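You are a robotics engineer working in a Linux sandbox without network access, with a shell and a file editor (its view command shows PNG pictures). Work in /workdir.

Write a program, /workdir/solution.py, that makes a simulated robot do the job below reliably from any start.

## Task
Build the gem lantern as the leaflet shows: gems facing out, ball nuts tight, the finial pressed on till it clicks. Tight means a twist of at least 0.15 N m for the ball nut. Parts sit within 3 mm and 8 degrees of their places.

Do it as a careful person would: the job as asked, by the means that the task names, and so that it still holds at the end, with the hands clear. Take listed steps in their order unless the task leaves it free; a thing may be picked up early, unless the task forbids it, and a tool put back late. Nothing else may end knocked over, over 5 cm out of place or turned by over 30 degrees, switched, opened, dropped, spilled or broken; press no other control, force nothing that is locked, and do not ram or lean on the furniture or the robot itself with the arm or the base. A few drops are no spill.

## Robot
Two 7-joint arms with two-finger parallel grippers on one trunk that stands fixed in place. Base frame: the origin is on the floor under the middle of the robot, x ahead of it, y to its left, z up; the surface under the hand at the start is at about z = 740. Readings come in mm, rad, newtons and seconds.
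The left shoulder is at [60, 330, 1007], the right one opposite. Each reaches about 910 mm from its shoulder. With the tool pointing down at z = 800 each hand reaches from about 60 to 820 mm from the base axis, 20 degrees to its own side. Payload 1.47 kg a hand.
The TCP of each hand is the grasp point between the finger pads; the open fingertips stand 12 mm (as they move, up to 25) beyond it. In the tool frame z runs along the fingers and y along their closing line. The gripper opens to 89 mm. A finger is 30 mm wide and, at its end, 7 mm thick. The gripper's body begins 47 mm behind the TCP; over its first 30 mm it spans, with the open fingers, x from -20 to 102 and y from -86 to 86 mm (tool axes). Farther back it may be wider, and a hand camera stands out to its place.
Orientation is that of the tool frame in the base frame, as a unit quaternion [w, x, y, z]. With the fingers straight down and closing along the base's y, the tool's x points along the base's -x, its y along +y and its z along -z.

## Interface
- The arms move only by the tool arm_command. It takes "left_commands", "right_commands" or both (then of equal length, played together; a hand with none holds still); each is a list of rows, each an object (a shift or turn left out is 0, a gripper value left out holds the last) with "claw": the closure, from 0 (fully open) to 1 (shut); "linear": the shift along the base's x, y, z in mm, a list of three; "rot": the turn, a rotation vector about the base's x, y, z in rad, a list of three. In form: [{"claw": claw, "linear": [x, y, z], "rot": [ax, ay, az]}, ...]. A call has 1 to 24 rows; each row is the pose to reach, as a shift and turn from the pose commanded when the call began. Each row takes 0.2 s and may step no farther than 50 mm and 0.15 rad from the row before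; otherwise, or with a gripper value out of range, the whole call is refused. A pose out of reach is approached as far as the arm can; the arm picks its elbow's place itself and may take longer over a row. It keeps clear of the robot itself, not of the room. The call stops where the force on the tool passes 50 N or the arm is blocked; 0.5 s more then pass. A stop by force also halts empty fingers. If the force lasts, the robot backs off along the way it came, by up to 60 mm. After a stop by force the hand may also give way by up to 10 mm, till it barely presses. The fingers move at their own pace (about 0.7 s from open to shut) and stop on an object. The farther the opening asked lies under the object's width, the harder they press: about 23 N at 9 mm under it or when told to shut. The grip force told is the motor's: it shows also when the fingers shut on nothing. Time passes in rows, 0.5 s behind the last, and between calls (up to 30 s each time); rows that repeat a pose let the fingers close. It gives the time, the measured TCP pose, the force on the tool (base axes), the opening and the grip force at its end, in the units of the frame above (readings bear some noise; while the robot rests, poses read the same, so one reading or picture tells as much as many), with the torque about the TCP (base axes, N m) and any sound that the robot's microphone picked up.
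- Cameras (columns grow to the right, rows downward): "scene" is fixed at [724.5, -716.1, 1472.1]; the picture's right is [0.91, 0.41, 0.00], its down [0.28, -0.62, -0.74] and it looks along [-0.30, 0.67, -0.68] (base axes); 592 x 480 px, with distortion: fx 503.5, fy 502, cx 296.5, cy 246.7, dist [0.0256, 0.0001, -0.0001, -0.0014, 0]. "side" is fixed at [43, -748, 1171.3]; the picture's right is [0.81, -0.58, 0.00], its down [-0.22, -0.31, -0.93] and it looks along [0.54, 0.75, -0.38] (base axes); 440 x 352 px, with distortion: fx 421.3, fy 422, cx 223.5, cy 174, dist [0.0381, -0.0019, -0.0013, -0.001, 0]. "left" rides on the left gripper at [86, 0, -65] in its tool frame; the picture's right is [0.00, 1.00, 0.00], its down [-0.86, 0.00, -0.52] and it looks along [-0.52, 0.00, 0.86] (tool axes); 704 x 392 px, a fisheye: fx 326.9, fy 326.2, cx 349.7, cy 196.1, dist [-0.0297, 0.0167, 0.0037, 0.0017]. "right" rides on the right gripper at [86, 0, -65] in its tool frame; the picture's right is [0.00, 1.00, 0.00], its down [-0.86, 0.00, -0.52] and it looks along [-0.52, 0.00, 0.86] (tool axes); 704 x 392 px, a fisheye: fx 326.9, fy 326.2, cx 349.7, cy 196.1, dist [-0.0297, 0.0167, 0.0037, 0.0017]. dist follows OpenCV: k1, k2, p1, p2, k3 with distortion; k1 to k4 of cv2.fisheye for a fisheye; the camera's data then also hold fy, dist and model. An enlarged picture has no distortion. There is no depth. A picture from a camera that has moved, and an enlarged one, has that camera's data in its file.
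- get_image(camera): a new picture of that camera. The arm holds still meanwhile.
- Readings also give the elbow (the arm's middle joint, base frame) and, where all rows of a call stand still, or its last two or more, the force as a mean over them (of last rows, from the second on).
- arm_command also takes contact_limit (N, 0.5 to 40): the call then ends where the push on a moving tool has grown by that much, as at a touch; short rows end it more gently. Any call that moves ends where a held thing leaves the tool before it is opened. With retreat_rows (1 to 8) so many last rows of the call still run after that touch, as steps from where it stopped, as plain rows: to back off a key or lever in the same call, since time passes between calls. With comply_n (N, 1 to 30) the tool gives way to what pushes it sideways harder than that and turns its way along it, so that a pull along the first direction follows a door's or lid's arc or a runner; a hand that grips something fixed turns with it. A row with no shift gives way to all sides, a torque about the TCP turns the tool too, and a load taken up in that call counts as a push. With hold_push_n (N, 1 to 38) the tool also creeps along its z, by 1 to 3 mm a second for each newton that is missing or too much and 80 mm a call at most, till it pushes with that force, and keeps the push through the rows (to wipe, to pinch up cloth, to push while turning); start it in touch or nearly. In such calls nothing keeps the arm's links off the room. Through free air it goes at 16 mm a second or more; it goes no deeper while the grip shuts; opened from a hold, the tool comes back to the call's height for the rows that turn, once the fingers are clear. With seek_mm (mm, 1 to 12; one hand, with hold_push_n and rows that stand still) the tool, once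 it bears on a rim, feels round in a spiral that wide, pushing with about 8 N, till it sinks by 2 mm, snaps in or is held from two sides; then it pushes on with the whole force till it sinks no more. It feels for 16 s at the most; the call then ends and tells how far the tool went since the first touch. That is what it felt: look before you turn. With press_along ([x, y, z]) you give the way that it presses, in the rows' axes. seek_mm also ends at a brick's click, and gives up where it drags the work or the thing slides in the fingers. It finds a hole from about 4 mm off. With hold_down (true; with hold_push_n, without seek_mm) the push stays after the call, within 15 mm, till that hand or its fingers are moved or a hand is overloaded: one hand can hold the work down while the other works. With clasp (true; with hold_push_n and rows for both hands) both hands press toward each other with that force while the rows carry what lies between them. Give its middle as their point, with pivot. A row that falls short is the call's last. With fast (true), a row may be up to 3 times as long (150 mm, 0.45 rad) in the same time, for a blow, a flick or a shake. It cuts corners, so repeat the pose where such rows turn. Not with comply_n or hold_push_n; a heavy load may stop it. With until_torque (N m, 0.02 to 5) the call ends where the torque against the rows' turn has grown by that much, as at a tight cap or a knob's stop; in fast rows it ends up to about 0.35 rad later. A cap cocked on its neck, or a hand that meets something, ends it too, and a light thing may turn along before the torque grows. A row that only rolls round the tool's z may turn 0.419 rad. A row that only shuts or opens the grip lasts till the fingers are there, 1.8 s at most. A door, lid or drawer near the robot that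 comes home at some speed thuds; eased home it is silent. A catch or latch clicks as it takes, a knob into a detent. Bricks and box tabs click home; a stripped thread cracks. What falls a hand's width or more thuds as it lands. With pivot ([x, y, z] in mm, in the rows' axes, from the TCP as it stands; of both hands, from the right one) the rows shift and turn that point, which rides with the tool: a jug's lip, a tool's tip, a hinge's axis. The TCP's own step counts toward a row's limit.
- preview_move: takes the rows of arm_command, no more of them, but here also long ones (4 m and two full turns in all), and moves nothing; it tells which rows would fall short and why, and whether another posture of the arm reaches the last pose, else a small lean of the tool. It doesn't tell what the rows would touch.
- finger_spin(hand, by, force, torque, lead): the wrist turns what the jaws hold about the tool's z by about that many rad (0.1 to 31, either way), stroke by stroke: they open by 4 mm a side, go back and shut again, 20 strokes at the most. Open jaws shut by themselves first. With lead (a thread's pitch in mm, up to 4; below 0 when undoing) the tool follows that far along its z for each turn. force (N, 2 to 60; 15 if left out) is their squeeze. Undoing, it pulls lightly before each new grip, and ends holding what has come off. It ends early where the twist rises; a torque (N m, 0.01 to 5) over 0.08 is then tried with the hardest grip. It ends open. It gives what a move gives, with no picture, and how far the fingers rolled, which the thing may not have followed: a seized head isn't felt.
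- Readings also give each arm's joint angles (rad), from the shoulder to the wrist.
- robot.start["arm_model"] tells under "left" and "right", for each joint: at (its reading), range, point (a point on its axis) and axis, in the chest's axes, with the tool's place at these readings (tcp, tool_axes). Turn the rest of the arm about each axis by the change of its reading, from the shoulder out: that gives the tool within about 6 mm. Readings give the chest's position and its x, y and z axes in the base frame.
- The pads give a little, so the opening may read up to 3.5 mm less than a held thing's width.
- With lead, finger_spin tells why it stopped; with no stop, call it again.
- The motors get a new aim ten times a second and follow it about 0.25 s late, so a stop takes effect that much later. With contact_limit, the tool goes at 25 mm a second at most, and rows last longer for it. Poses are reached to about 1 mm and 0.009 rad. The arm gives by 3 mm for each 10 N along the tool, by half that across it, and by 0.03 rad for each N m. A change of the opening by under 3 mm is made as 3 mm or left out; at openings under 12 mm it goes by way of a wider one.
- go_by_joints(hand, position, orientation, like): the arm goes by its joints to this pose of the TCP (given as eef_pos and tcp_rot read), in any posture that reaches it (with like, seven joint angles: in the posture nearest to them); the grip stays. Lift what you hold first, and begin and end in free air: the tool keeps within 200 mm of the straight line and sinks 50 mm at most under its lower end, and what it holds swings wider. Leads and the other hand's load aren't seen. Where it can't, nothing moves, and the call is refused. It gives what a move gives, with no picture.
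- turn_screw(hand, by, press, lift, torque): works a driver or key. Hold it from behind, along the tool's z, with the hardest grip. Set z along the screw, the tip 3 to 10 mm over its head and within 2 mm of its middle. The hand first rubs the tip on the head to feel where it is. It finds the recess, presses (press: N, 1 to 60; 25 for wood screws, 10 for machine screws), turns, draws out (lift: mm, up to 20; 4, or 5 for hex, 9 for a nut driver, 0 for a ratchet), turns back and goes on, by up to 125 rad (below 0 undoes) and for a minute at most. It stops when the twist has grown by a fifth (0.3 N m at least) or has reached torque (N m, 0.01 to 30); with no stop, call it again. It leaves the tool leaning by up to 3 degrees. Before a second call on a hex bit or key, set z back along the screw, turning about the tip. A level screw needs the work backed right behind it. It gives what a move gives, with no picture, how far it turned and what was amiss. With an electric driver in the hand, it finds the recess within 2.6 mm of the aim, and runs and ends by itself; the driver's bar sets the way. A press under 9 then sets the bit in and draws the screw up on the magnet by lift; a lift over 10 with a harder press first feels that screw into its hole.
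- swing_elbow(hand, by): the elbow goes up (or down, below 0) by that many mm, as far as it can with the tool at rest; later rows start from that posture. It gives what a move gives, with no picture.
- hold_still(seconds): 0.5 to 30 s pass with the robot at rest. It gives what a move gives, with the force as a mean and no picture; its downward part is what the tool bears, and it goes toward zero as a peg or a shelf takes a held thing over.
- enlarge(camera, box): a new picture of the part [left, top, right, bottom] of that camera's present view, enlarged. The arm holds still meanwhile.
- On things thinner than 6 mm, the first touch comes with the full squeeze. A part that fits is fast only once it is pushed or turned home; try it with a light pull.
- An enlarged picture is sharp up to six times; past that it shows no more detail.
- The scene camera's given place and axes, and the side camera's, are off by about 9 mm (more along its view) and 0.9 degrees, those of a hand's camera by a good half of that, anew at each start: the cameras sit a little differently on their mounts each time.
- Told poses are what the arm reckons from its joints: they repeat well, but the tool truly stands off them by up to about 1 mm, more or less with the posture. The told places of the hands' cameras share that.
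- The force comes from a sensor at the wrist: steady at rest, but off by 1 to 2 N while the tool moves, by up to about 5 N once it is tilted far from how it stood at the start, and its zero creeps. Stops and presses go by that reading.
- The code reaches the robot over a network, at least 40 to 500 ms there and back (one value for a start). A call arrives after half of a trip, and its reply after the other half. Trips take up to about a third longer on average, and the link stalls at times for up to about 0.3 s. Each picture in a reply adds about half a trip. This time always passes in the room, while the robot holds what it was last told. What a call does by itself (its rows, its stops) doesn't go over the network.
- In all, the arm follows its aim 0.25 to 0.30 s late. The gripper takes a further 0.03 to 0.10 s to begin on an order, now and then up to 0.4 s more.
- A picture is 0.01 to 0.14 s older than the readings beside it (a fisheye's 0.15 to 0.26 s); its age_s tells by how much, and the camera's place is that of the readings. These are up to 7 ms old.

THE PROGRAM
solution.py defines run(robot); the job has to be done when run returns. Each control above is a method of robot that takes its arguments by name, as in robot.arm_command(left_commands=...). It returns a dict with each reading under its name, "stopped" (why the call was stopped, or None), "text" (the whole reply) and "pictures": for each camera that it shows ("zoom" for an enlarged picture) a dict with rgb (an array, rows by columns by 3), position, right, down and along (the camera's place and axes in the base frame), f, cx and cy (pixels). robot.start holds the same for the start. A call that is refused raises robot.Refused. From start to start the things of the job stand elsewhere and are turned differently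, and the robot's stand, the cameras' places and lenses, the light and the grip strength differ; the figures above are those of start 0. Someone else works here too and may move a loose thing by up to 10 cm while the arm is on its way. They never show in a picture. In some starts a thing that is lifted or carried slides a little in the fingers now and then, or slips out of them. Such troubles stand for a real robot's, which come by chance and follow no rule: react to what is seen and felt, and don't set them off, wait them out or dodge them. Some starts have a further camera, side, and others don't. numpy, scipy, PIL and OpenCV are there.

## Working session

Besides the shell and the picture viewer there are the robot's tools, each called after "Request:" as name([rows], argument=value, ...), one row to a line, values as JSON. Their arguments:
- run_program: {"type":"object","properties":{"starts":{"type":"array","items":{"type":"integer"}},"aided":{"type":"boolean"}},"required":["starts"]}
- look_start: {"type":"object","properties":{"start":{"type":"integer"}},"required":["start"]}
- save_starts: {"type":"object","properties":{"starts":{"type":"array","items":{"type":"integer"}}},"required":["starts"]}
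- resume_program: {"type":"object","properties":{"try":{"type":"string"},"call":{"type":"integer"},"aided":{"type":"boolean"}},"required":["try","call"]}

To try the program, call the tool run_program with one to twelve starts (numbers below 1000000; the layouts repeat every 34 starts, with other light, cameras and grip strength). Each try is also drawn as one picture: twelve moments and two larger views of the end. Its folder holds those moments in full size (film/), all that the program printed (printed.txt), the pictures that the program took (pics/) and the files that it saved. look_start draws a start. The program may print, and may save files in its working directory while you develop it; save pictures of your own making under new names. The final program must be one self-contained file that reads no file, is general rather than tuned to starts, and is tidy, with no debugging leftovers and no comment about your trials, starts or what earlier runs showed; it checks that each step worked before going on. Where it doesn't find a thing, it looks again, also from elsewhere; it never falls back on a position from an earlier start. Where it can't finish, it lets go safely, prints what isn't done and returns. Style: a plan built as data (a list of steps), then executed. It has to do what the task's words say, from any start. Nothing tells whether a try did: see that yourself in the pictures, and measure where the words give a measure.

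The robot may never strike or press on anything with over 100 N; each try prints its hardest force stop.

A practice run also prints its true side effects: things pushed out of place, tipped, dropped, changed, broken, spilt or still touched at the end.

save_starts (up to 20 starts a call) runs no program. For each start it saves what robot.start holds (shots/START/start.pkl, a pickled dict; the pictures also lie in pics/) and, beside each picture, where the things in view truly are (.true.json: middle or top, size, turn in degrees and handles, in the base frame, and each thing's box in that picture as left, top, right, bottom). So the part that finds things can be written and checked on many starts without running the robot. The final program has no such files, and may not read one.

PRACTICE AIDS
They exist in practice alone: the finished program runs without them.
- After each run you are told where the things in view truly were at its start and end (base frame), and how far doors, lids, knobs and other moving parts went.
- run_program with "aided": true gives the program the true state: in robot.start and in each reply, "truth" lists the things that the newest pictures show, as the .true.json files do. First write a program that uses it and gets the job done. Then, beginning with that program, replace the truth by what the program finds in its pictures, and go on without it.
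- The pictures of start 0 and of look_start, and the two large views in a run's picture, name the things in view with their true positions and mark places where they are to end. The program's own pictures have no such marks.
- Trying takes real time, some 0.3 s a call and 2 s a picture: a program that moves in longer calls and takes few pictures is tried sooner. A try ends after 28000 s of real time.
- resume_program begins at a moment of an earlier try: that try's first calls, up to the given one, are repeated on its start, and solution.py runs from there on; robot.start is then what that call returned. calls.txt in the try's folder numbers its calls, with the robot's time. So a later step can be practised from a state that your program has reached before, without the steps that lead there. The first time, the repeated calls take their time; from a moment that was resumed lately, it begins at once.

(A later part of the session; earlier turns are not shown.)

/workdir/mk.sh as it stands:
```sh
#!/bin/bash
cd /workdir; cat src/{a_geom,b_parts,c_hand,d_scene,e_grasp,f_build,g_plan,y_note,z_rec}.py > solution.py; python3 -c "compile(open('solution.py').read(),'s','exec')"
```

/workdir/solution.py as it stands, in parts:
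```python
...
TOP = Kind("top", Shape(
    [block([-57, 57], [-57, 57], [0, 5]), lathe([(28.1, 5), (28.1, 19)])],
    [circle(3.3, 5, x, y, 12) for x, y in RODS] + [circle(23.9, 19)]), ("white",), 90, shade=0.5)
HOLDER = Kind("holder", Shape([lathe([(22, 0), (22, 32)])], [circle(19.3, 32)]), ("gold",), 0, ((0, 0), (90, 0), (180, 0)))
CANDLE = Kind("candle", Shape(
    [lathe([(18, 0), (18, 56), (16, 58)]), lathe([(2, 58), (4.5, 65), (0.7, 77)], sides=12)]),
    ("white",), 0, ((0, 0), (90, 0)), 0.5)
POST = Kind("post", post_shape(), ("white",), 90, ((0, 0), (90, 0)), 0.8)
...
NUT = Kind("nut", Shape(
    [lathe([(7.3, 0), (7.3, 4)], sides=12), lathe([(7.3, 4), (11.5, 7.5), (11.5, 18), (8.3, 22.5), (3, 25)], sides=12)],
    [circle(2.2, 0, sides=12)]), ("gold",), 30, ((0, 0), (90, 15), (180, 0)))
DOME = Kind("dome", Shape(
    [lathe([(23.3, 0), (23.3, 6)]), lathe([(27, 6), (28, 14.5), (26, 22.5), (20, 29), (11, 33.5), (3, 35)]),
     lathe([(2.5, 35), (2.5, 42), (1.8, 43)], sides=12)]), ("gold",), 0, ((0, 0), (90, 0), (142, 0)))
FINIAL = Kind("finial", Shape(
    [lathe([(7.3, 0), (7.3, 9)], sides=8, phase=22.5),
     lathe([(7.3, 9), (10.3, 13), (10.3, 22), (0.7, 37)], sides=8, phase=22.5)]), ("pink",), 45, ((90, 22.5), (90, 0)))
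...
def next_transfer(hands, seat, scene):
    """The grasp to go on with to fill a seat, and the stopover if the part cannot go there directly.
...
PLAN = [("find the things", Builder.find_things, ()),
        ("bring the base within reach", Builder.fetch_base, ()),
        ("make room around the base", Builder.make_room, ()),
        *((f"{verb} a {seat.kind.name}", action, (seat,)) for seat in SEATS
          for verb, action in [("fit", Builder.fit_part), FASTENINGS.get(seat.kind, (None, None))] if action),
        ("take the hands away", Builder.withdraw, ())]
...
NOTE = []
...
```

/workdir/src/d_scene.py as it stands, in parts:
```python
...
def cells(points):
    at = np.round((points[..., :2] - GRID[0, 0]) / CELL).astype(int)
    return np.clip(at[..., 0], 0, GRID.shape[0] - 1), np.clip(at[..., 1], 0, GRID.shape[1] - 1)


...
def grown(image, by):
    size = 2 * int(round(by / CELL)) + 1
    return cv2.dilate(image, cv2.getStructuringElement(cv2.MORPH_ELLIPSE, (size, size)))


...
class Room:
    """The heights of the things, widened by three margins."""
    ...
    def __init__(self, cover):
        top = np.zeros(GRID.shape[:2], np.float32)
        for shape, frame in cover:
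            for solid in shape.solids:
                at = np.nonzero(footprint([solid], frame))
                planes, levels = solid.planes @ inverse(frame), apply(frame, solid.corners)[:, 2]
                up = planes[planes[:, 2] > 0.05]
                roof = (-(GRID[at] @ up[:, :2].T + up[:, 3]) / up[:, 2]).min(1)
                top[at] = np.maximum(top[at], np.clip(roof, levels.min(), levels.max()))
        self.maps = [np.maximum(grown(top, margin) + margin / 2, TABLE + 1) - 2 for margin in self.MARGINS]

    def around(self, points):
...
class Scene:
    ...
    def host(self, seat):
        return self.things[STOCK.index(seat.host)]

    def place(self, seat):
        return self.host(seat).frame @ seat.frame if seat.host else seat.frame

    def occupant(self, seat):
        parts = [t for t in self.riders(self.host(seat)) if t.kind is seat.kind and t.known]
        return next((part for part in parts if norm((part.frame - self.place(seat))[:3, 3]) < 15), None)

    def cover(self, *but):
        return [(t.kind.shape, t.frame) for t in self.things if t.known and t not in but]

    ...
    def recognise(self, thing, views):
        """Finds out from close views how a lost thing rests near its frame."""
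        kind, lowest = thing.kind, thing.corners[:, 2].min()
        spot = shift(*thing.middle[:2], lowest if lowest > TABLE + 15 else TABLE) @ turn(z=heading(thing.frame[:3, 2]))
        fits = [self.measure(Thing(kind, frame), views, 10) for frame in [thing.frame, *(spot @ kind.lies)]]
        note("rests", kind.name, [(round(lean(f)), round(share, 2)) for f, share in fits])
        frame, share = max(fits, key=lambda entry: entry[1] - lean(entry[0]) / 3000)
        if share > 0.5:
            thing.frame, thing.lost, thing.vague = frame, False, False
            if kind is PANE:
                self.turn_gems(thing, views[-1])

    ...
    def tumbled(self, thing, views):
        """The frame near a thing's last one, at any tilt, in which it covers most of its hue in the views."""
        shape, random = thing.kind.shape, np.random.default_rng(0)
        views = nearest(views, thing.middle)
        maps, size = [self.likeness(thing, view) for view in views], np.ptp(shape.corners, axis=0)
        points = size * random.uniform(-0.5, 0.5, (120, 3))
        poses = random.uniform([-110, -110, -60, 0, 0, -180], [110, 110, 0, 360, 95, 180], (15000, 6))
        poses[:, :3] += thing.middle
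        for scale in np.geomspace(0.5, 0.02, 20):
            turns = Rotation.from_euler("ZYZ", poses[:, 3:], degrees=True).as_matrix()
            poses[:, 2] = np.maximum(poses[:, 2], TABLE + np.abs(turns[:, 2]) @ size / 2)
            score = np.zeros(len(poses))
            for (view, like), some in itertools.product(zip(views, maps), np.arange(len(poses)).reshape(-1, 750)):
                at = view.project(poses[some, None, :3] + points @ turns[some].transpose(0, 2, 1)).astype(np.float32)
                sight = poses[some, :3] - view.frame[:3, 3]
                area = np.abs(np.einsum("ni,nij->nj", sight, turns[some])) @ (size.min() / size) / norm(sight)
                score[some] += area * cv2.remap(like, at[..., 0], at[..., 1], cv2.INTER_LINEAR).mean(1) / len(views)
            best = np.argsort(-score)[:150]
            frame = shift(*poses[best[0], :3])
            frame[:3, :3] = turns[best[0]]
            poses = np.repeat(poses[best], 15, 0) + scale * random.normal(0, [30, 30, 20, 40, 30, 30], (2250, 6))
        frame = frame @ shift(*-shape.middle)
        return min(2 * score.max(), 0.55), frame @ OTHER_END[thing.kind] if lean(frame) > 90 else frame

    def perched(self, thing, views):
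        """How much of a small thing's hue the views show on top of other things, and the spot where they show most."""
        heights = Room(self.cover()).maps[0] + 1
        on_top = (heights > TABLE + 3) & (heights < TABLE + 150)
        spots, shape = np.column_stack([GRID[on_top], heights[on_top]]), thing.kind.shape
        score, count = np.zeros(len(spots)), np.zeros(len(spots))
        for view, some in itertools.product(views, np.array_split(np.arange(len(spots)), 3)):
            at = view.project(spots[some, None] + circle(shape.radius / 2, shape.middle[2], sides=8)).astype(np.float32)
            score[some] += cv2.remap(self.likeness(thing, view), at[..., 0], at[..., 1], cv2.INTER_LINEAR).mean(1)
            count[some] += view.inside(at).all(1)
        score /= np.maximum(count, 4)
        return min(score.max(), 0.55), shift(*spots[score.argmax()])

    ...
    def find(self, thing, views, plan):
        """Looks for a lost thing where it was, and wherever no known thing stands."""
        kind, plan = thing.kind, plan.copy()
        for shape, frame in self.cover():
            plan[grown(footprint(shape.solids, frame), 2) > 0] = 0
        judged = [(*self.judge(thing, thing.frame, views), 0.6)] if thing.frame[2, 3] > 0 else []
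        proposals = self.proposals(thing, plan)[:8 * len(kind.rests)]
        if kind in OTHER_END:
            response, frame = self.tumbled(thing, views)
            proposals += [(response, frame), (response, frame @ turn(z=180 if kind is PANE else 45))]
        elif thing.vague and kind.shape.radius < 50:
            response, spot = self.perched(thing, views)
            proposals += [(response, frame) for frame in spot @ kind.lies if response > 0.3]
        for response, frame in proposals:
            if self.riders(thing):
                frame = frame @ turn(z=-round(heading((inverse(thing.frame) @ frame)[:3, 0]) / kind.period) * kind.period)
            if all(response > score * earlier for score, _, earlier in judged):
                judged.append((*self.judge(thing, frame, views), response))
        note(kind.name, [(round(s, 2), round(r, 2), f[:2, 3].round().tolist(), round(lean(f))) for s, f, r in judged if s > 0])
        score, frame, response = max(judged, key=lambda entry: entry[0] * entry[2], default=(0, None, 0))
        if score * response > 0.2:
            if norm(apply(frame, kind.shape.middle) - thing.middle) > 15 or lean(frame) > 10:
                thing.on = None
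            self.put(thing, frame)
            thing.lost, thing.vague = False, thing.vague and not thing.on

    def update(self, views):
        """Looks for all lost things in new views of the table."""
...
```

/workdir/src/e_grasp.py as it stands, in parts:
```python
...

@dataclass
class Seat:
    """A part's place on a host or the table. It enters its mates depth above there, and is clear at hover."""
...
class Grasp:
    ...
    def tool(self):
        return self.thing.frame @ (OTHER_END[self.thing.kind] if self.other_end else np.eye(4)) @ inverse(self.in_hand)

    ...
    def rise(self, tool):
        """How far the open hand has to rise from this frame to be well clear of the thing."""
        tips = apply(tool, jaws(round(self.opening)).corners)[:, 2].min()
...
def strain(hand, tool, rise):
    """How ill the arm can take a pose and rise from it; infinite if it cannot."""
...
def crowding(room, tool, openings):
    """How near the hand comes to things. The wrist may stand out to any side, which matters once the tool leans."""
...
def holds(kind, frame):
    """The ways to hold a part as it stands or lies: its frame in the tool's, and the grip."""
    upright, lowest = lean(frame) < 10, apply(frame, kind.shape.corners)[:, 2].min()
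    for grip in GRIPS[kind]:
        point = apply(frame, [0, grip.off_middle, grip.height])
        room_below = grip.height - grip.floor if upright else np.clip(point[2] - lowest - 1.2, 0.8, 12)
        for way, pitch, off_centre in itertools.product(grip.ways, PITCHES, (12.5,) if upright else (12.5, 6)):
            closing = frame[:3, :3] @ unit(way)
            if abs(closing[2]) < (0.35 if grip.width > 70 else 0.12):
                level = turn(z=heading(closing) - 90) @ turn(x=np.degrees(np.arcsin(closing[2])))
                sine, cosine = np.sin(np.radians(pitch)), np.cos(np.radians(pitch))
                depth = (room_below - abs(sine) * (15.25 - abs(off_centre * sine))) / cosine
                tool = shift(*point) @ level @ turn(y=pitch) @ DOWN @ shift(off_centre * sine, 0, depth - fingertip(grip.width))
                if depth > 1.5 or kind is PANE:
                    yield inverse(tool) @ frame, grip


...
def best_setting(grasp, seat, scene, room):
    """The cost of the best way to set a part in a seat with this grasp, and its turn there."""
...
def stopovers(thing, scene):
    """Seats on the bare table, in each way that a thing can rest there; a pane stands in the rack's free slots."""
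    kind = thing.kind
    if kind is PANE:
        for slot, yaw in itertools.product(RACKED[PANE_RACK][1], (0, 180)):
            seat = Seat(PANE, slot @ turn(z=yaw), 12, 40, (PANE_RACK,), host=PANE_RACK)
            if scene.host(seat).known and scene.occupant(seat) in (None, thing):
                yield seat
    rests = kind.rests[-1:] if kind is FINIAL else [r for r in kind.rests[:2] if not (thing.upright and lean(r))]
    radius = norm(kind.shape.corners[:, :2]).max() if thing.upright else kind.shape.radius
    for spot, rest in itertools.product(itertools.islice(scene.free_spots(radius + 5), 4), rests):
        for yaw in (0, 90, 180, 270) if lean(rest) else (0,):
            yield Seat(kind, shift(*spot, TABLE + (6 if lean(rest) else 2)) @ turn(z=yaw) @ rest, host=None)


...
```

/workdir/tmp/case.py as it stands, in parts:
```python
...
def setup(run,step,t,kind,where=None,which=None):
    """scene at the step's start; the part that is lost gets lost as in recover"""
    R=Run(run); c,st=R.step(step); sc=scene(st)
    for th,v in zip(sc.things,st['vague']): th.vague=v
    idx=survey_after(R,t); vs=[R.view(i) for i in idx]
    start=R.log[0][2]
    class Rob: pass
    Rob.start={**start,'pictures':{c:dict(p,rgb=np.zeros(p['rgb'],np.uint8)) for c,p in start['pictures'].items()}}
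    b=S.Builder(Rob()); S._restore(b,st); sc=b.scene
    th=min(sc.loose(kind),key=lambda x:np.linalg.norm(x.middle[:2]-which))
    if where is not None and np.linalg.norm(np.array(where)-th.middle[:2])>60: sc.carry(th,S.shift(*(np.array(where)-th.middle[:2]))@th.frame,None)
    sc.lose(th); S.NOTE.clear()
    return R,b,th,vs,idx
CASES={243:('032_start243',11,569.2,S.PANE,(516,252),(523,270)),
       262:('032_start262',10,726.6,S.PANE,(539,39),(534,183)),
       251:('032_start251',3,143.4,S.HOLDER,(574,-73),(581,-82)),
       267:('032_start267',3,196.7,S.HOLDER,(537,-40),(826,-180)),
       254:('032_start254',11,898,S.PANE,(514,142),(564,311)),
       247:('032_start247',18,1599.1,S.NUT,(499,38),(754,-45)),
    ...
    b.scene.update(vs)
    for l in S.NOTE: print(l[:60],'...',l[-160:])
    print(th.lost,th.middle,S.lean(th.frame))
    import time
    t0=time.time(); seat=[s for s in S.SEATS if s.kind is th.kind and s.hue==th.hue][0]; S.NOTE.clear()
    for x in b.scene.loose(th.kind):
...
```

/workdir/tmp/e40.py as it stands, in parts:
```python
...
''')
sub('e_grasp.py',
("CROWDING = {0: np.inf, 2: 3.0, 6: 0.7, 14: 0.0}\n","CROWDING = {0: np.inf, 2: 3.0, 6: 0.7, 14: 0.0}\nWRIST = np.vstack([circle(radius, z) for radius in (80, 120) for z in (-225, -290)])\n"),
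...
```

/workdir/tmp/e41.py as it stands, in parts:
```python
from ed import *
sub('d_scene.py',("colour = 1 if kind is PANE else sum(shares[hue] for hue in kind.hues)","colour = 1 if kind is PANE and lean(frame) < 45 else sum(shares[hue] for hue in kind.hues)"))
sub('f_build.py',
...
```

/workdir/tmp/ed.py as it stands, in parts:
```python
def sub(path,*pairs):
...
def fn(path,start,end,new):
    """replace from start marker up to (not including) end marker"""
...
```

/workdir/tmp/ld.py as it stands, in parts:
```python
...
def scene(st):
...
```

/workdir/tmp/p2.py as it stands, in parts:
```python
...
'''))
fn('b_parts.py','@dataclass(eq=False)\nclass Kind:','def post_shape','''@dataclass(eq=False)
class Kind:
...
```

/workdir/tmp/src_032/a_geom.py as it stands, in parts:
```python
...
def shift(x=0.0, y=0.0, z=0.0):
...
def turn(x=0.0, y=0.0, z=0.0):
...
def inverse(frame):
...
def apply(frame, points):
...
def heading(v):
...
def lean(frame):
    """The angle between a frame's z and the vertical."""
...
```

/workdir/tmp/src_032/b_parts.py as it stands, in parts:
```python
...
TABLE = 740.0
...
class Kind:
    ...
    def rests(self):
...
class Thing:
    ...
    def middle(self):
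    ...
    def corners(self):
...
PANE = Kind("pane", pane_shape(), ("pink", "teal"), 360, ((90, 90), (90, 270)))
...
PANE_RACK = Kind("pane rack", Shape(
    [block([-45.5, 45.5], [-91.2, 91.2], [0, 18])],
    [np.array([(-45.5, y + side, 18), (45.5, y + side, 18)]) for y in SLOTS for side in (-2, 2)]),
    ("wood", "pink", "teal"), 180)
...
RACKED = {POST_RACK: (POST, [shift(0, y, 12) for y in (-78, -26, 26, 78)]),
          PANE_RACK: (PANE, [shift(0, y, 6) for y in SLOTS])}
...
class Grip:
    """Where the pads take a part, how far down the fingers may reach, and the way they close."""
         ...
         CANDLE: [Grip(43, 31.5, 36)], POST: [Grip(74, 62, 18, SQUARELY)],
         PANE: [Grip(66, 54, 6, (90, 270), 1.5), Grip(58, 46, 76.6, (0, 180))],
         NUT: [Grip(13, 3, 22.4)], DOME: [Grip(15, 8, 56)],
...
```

View /workdir/tmp/m.jpg

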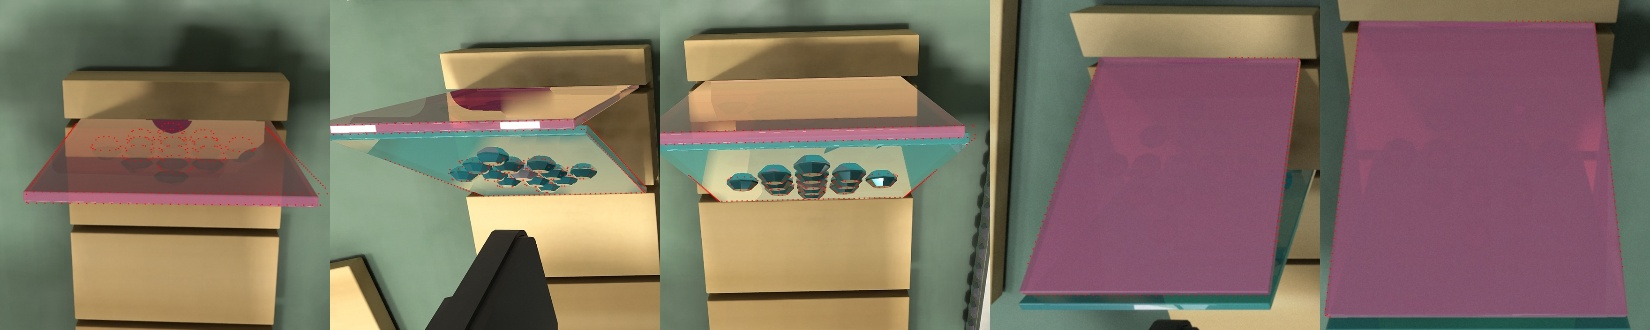

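```bash
cd /workdir/tmp; cat > e43.py <<'E'
from ed import *
sub('b_parts.py',("Grip(58, 46, 76.6, (0, 180))],","Grip(58, 46, 76.6, (0, 180)), Grip(40, 28, 76.6, (0, 180))],"))
sub('e_grasp.py',("""                if depth > 1.5 or kind is PANE:
""","""                x, _, z = apply(inverse(tool) @ frame, kind.shape.corners).T
                if (depth > 1.5 or kind is PANE) and not np.any((z < -44) & (np.abs(x) < 30)):
"""))
sub('d_scene.py',
("""        self.maps = [np.maximum(grown(top, margin) + margin / 2, TABLE + 1) - 2 for margin in self.MARGINS]
""","""        self.top = np.maximum(top, TABLE)
        self.maps = [np.maximum(grown(top, margin) + margin / 2, TABLE + 1) - 2 for margin in self.MARGINS]
"""),
("""        kind, lowest = thing.kind, thing.corners[:, 2].min()
        spot = shift(*thing.middle[:2], lowest if lowest > TABLE + 15 else TABLE) @ turn(z=heading(thing.frame[:3, 2]))
""","""        kind, ground = thing.kind, Room(self.cover()).top[cells(thing.middle)]
        spot = shift(*thing.middle[:2], ground) @ turn(z=heading(thing.frame[:3, 2]))
"""),
("        shape, random = thing.kind.shape, np.random.default_rng(0)\n","        shape, random, ground = thing.kind.shape, np.random.default_rng(0), Room(self.cover()).top\n"),
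("            poses[:, 2] = np.maximum(poses[:, 2], TABLE + np.abs(turns[:, 2]) @ size / 2)\n",
 "            poses[:, 2] = np.max([poses[:, 2], TABLE + np.abs(turns[:, 2]) @ size / 2, ground[cells(poses)] + 4], 0)\n"),
("""        heights = Room(self.cover()).maps[0] + 1
""","""        heights = Room(self.cover()).top
"""),
("""            proposals += [(response, frame), (response, frame @ turn(z=180 if kind is PANE else 45))]
""","""            proposals += [(response, frame @ turn(z=z)) for z in (0, 180 if kind is PANE else 45) if lean(frame) > 10]
            proposals += [(0.55, self.place(seat)) for seat in self.free_slots(thing)]
"""),
("""    def cover(self, *but):
""","""    def free_slots(self, thing):
        \"\"\"The seats in a rack that a thing could stand in.\"\"\"
        return [seat for seat in RACK_SEATS
                if seat.kind is thing.kind and self.host(seat).known and self.occupant(seat) in (None, thing)]

    def cover(self, *but):
"""))
s=open('/workdir/src/e_grasp.py').read()
i=s.index('@dataclass\nclass Seat:'); j=s.index('@dataclass\nclass Grasp:')
seat=s[i:j]; open('/workdir/src/e_grasp.py','w').write(s[:i]+s[j:])
open('/workdir/src/b_parts.py','a').write('\n\n'+seat+'''RACK_SEATS = [Seat(PANE, slot @ turn(z=yaw), 12, 40, (PANE_RACK,), host=PANE_RACK)
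              for slot in RACKED[PANE_RACK][1] for yaw in (0, 180)]
''')
fn('e_grasp.py','''    if kind is PANE:
        for slot, yaw''','    rests = kind.rests[-1:]','    yield from scene.free_slots(thing)\n')
E
python e43.py; cd ..; ./mk.sh; cd tmp; sed -i "s/^       258:/       244:('033_start244',8,624.4,S.PANE,(667,282),(675,289)),\n       241:('033_start241',8,1055.7,S.PANE,None,(657,243)),\n       268:('033_start268',9,1522.4,S.PANE,(749,330),(751,332)),\n       2411:('033_start241',8,1377,S.PANE,None,(657,243)),\n       252:('033_start252',9,0,S.PANE,(589,337),(593,339)),\n       258:/; s/th=min(sc.loose(kind),/th=min([x for x in sc.things if x.kind is kind and x.on is not sc.base],/" case.py; grep -A1 'DROP pane 3' ../runs/033_start252/notes.txt; for c in 244 241 2411 268 243; do python case.py $c 2>&1 | sed -E 's/ +/ /g; s/[()]//g' | cut -c1-250 | grep -v '^pane rack'; done
```

```text
DROP pane 3 [589.  337.3 970.3]
TROUBLE 876.8 the pane slipped out of the fingers
[[534.0, 257.0, 793.0], -77, 2, [581.0, 267.0, 793.0], -77, 2, [652.0, 284.0, 797.0], -77, 33, [626.0, 278.0, 793.0], -77, 4]
pane [0.84, 0.6, [677.0, 286.0], 32, 0.76, 0.55, [677 ... , [674.0, 290.0], 3, 0.7, 0.55, [585.0, 264.0], 2, 0.72, 0.55, [588.0, 267.0], 4, 0.79, 0.55, [537.0, 254.0], 1, 0.69, 0.55, [540.0, 255.0], 3]
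False [651.27 280.45 796.14] 32.45281243663445
plan pane inf None None
drag pane [651.27 280.45 796.14] [135.23 36.23 0. ] -59.67 1.92 left 15.0 [659.36 280.45 823.91] 2.316481113433838
[[578.0, 107.0, 805.0], -95, 0, [620.0, 58.0, 805.0], -4, 0, [705.0, 241.0, 794.0], -92, 4, [679.0, 240.0, 799.0], -92, 33]
pane [0.32, 0.6, [662.0, 236.0], 10, 0.63, 0.55, [654 ... [657.0, 237.0], 3, 0.57, 0.55, [613.0, 239.0], 5, 0.25, 0.55, [606.0, 238.0], 5, 0.34, 0.55, [559.0, 244.0], 3, 0.43, 0.55, [557.0, 234.0], 2]
False [679.98 240.48 791.52] 35.915111709414134
plan pane 36.67 'left', 76.6, 45 array[396., 220.], 90
drag pane [679.98 240.48 791.52] [-86.93 -23.29 0. ] -76.95 2.02 left 0.0 [661.14 264.2 790.69] 3.916076898574829
[[578.0, 107.0, 805.0], -95, 0, [620.0, 58.0, 805.0], -4, 0, [686.0, 239.0, 793.0], -93, 4, [638.0, 240.0, 793.0], -93, 4]
pane [0.81, 0.6, [643.0, 240.0], 3, 0.77, 0.55, [643. ... , [644.0, 240.0], 4, 0.51, 0.55, [601.0, 238.0], 9, 0.34, 0.55, [592.0, 238.0], 4, 0.3, 0.55, [550.0, 235.0], 1, 0.35, 0.55, [542.0, 243.0], 5]
False [638.38 240.65 792.56] 3.460083458572509
plan pane inf None None
drag pane [638.38 240.65 792.56] [-121.24 -70. 0. ] -102.07 0.2 left 0.0 [638.38 240.65 817.29] 2.9176652431488037
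[[606.0, 205.0, 805.0], -131, 0, [610.0, 141.0, 805.0], -41, 0, [756.0, 331.0, 794.0], -91, 4, [670.0, 208.0, 805.0], 138, 0]
pane [0.71, 0.6, [757.0, 331.0], 3, 0.71, 0.55, [757. ... [703.0, 339.0], 8, 0.41, 0.55, [666.0, 336.0], 9, 0.34, 0.55, [661.0, 340.0], 5, 0.34, 0.55, [616.0, 350.0], 4, 0.41, 0.55, [609.0, 351.0], 0]
False [760.46 330.79 793.5 ] 2.720963033345671
plan pane inf None None
drag pane [760.46 330.79 793.5 ] [ 36.23 -135.23 0. ] -110.29 1.81 left 15.0 [768.54 330.79 821.27] 2.645660638809204
[[426.0, 267.0, 793.0], -89, 3, [376.0, 85.0, 805.0], -88, 0, [420.0, 131.0, 805.0], -179, 0, [490.0, 268.0, 763.0], -88, 90]
pane [0.21, 0.6, [525.0, 269.0], 5, 0.47, 0.55, [537. ... [574.0, 277.0], 2, 0.21, 0.55, [525.0, 269.0], 5, 0.19, 0.55, [530.0, 271.0], 2, 0.28, 0.55, [485.0, 268.0], 4, 0.15, 0.55, [467.0, 268.0], 7]
False [490.74 269.38 759.27] 88.11528775869942
plan pane inf None None
drag pane [490.74 269.38 759.27] [ 70. -121.24 0. ] 11.89 0.35 left 0.0 [490.74 269.38 784. ] 2.037503719329834
```

```bash
cd /workdir/tmp; grep -E 'STEP [5-9]|DROP|TROUBLE 624' ../runs/033_start244/notes.txt | head -5; sed -i "s/if s.kind is th.kind and s.hue==th.hue\]/if s.kind is th.kind and s.hue==th.hue and not b.scene.occupant(s)]/; s/244:('033_start244',8/244:('033_start244',6/; s/252:('033_start252',9,0/252:('033_start252',9,876.8/; s/for l in S.NOTE: print(l\[:60\],'...',l\[-160:\])/pass/" case.py; for c in 244 241 2411 268 252; do python case.py $c 2>&1 | sed -E 's/ +/ /g; s/[()]//g' | cut -c1-250 | grep -v '^pane rack'; done
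```

```text
STEP 5 172 fit_part 54
STEP 6 368 fit_part 109
DROP pane 3 [666.9 281.8 969.6]
TROUBLE 624.4 the pane slipped out of the fingers
STEP 7 467 fit_part 144
[[534.0, 257.0, 793.0], -77, 2, [581.0, 267.0, 793.0], -77, 2, [652.0, 284.0, 797.0], -77, 33, [626.0, 278.0, 793.0], -77, 4]
False [650.94 280.35 796.6 ] 32.73082803507296
plan pane 2.02 'left', 6, 0 None
drag pane [650.94 280.35 796.6 ] [135.23 36.23 0. ] -60.57 1.92 left 15.0 [659.03 280.35 824.37] 2.3351902961730957
[[578.0, 107.0, 805.0], -95, 0, [620.0, 58.0, 805.0], -4, 0, [705.0, 241.0, 794.0], -92, 4, [679.0, 240.0, 799.0], -92, 33]
False [679.98 240.48 791.52] 35.915111709414134
plan pane 36.67 'left', 76.6, 45 array[396., 220.], 90
drag pane [679.98 240.48 791.52] [-86.93 -23.29 0. ] -76.95 2.02 left 0.0 [661.14 264.2 790.69] 4.050349712371826
[[578.0, 107.0, 805.0], -95, 0, [620.0, 58.0, 805.0], -4, 0, [686.0, 239.0, 793.0], -93, 4, [638.0, 240.0, 793.0], -93, 4]
False [638.38 240.65 792.56] 3.460083458572509
plan pane 1.5 'left', 6, 3 None
drag pane [638.38 240.65 792.56] [-121.24 -70. 0. ] -102.07 0.2 left 0.0 [638.38 240.65 817.29] 2.0670857429504395
[[606.0, 205.0, 805.0], -131, 0, [610.0, 141.0, 805.0], -41, 0, [756.0, 331.0, 794.0], -91, 4, [670.0, 208.0, 805.0], 138, 0]
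False [760.46 330.79 793.5 ] 2.720963033345671
plan pane 5.98 'left', 76.6, 15 array[612., 333.], 0
drag pane [760.46 330.79 793.5 ] [ 36.23 -135.23 0. ] -110.29 1.81 left 15.0 [768.54 330.79 821.27] 1.4079399108886719
[[502.0, 204.0, 805.0], -179, 0, [458.0, 158.0, 805.0], -89, 0, [528.0, 377.0, 763.0], -95, 90, [548.0, 159.0, 805.0], 91, 0]
False [528.91 376.89 762. ] 88.16450621623254
plan pane 10.25 'left', 76.6, 35 array[597., 339.], 0
drag pane [528.91 376.89 762. ] [ -70. -121.24 0. ] -49.61 1.25 left 0.0 [495.4 355.88 789.2 ] 3.7018792629241943
```

```bash
cd /workdir/tmp; cat > t25.py <<'E'
from case import *
for c in (244,241):
    R,b,th,vs,idx=setup(*CASES[c]); sc=b.scene; sc.update(vs)
    looks=[i for i in R.looks if i>idx[-1]]
    room=S.Room(sc.cover(th))
    print(c,th.middle,S.lean(th.frame))
    for dz in (0,5):
        T=S.Thing(S.PANE,S.shift(z=dz)@th.frame,hue=th.hue)
        for in_hand,grip in S.holds(S.PANE,T.frame):
            if grip.width<70: continue
            g=S.Grasp(b.hands[0],T,in_hand,grip.width); 
            cr=S.crowding(room,g.tool,(grip.width,g.opening)); st=S.strain(g.hand,g.tool,g.rise(g.tool))
            if cr<99 or 0: print(' ',dz,grip.height,round(180-S.lean(g.tool)),np.round(g.tool[:3,2],2),'cam',np.round(g.tool[0,0]),round(st,1),cr,min(S.best_setting(g,s,sc,room)[0] for s in sc.free_slots(th)))
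        print(len(list(S.holds(S.PANE,T.frame))))
E
python t25.py | cut -c1-150
```

```text
244 [650.94 280.35 796.6 ] 32.73082803507296
  0 40 3 [ 0.01 -0.04 -1.  ] cam -1.0 inf 3.0 inf
  0 40 3 [ 0.01 -0.04 -1.  ] cam -1.0 inf 3.0 inf
  0 40 15 [-0.24 -0.11 -0.96] cam -1.0 inf 3.0 inf
  0 40 15 [-0.24 -0.11 -0.96] cam -1.0 inf 3.0 inf
  0 40 30 [-0.48 -0.16 -0.87] cam -1.0 inf 3.0 inf
  0 40 45 [-0.68 -0.2  -0.71] cam -1.0 inf 0.7 inf
  0 40 55 [-0.79 -0.23 -0.57] cam -1.0 inf 0.7 inf
  0 40 3 [ 0.01 -0.04 -1.  ] cam 1.0 0.2 3.0 inf
  0 40 3 [ 0.01 -0.04 -1.  ] cam 1.0 0.2 3.0 inf
  0 40 15 [-0.24 -0.11 -0.96] cam 1.0 1.4 3.0 inf
  0 40 15 [-0.24 -0.11 -0.96] cam 1.0 1.4 3.0 inf
  0 40 35 [-0.55 -0.18 -0.82] cam 1.0 inf 3.0 inf
  0 40 45 [-0.68 -0.2  -0.71] cam 1.0 inf 0.7 inf
53
  5 40 3 [ 0.01 -0.04 -1.  ] cam -1.0 inf 0.7 inf
  5 40 3 [ 0.01 -0.04 -1.  ] cam -1.0 inf 0.7 inf
  5 40 15 [-0.24 -0.11 -0.96] cam -1.0 inf 3.0 inf
  5 40 15 [-0.24 -0.11 -0.96] cam -1.0 inf 3.0 inf
  5 40 30 [-0.48 -0.16 -0.87] cam -1.0 inf 3.0 inf
  5 40 45 [-0.68 -0.2  -0.71] cam -1.0 inf 0.7 inf
  5 40 55 [-0.79 -0.23 -0.57] cam -1.0 inf 0.7 inf
  5 40 3 [ 0.01 -0.04 -1.  ] cam 1.0 0.2 0.7 inf
  5 40 3 [ 0.01 -0.04 -1.  ] cam 1.0 0.2 0.7 inf
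  5 40 15 [-0.24 -0.11 -0.96] cam 1.0 1.4 3.0 inf
  5 40 15 [-0.24 -0.11 -0.96] cam 1.0 1.4 3.0 inf
  5 40 35 [-0.55 -0.18 -0.82] cam 1.0 inf 3.0 inf
  5 40 45 [-0.68 -0.2  -0.71] cam 1.0 inf 0.7 inf
53
241 [679.98 240.48 791.52] 35.915111709414134
  0 40 30 [ 0.5  -0.05 -0.87] cam 1.0 2.0 3.0 inf
  0 40 45 [ 0.71 -0.05 -0.71] cam 1.0 3.0 0.7 inf
  0 40 55 [ 0.82 -0.05 -0.57] cam 1.0 3.7 3.0 inf
  0 40 35 [ 0.57 -0.05 -0.82] cam -1.0 inf 3.0 inf
  0 40 35 [ 0.57 -0.05 -0.82] cam -1.0 inf 0.7 inf
  0 40 45 [ 0.71 -0.05 -0.71] cam -1.0 inf 0.7 inf
53
  5 40 30 [ 0.5  -0.05 -0.87] cam 1.0 2.0 3.0 inf
  5 40 30 [ 0.5  -0.05 -0.87] cam 1.0 2.0 3.0 inf
  5 40 45 [ 0.71 -0.05 -0.71] cam 1.0 3.0 0.7 inf
  5 40 55 [ 0.82 -0.05 -0.57] cam 1.0 3.7 3.0 inf
  5 40 35 [ 0.57 -0.05 -0.82] cam -1.0 inf 3.0 inf
  5 40 35 [ 0.57 -0.05 -0.82] cam -1.0 inf 0.7 inf
  5 40 45 [ 0.71 -0.05 -0.71] cam -1.0 inf 0.7 inf
53
```

```bash
cd /workdir/tmp; cat > t26.py <<'E'
from case import *
R,b,th,vs,idx=setup('033_start244',8,624.4,S.PANE,None,(675,289)); sc=b.scene
th.lost=False; th.vague=False; print(th.middle,S.lean(th.frame),th.hue)
seat=[s for s in S.SEATS if s.kind is S.PANE and not sc.occupant(s)][0]
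for dz in (-3,0,3):
    th.frame=S.shift(z=dz)@th.frame
    S.next_transfer(b.hands,seat,sc); print(S.NOTE[-1]); th.frame=S.shift(z=-dz)@th.frame
E
python t26.py; cd ..; ./mk.sh; cat src/x_slip.py >> solution.py; cat >> solution.py <<'E'
_ODDS={NUT:1.0,HOLDER:.6,CANDLE:.6,POST:.3,DOME:.6,FINIAL:.6,TOP:.3}; _EARLY=0.65
PLAN[:]=PLAN[:9]+PLAN[13:]
E
```

```text
[651.28537698 280.45242671 796.13769521] 32.45281243663447 pink
plan pane 44.88 ('left', 76.6, 15) (array([538., 253.]), 0)
plan pane 44.89 ('left', 76.6, 15) (array([538., 253.]), 0)
plan pane 44.9 ('left', 76.6, 15) (array([538., 253.]), 0)
```

```bash
cd /workdir; ./mk.sh; cat src/x_slip.py >> solution.py; cat >> solution.py <<'E'
_ODDS={NUT:1.0,HOLDER:.4,CANDLE:.4,POST:.2,DOME:.7,FINIAL:.7,TOP:.3}; _EARLY=0.7
E
```

```text
(no output)
```

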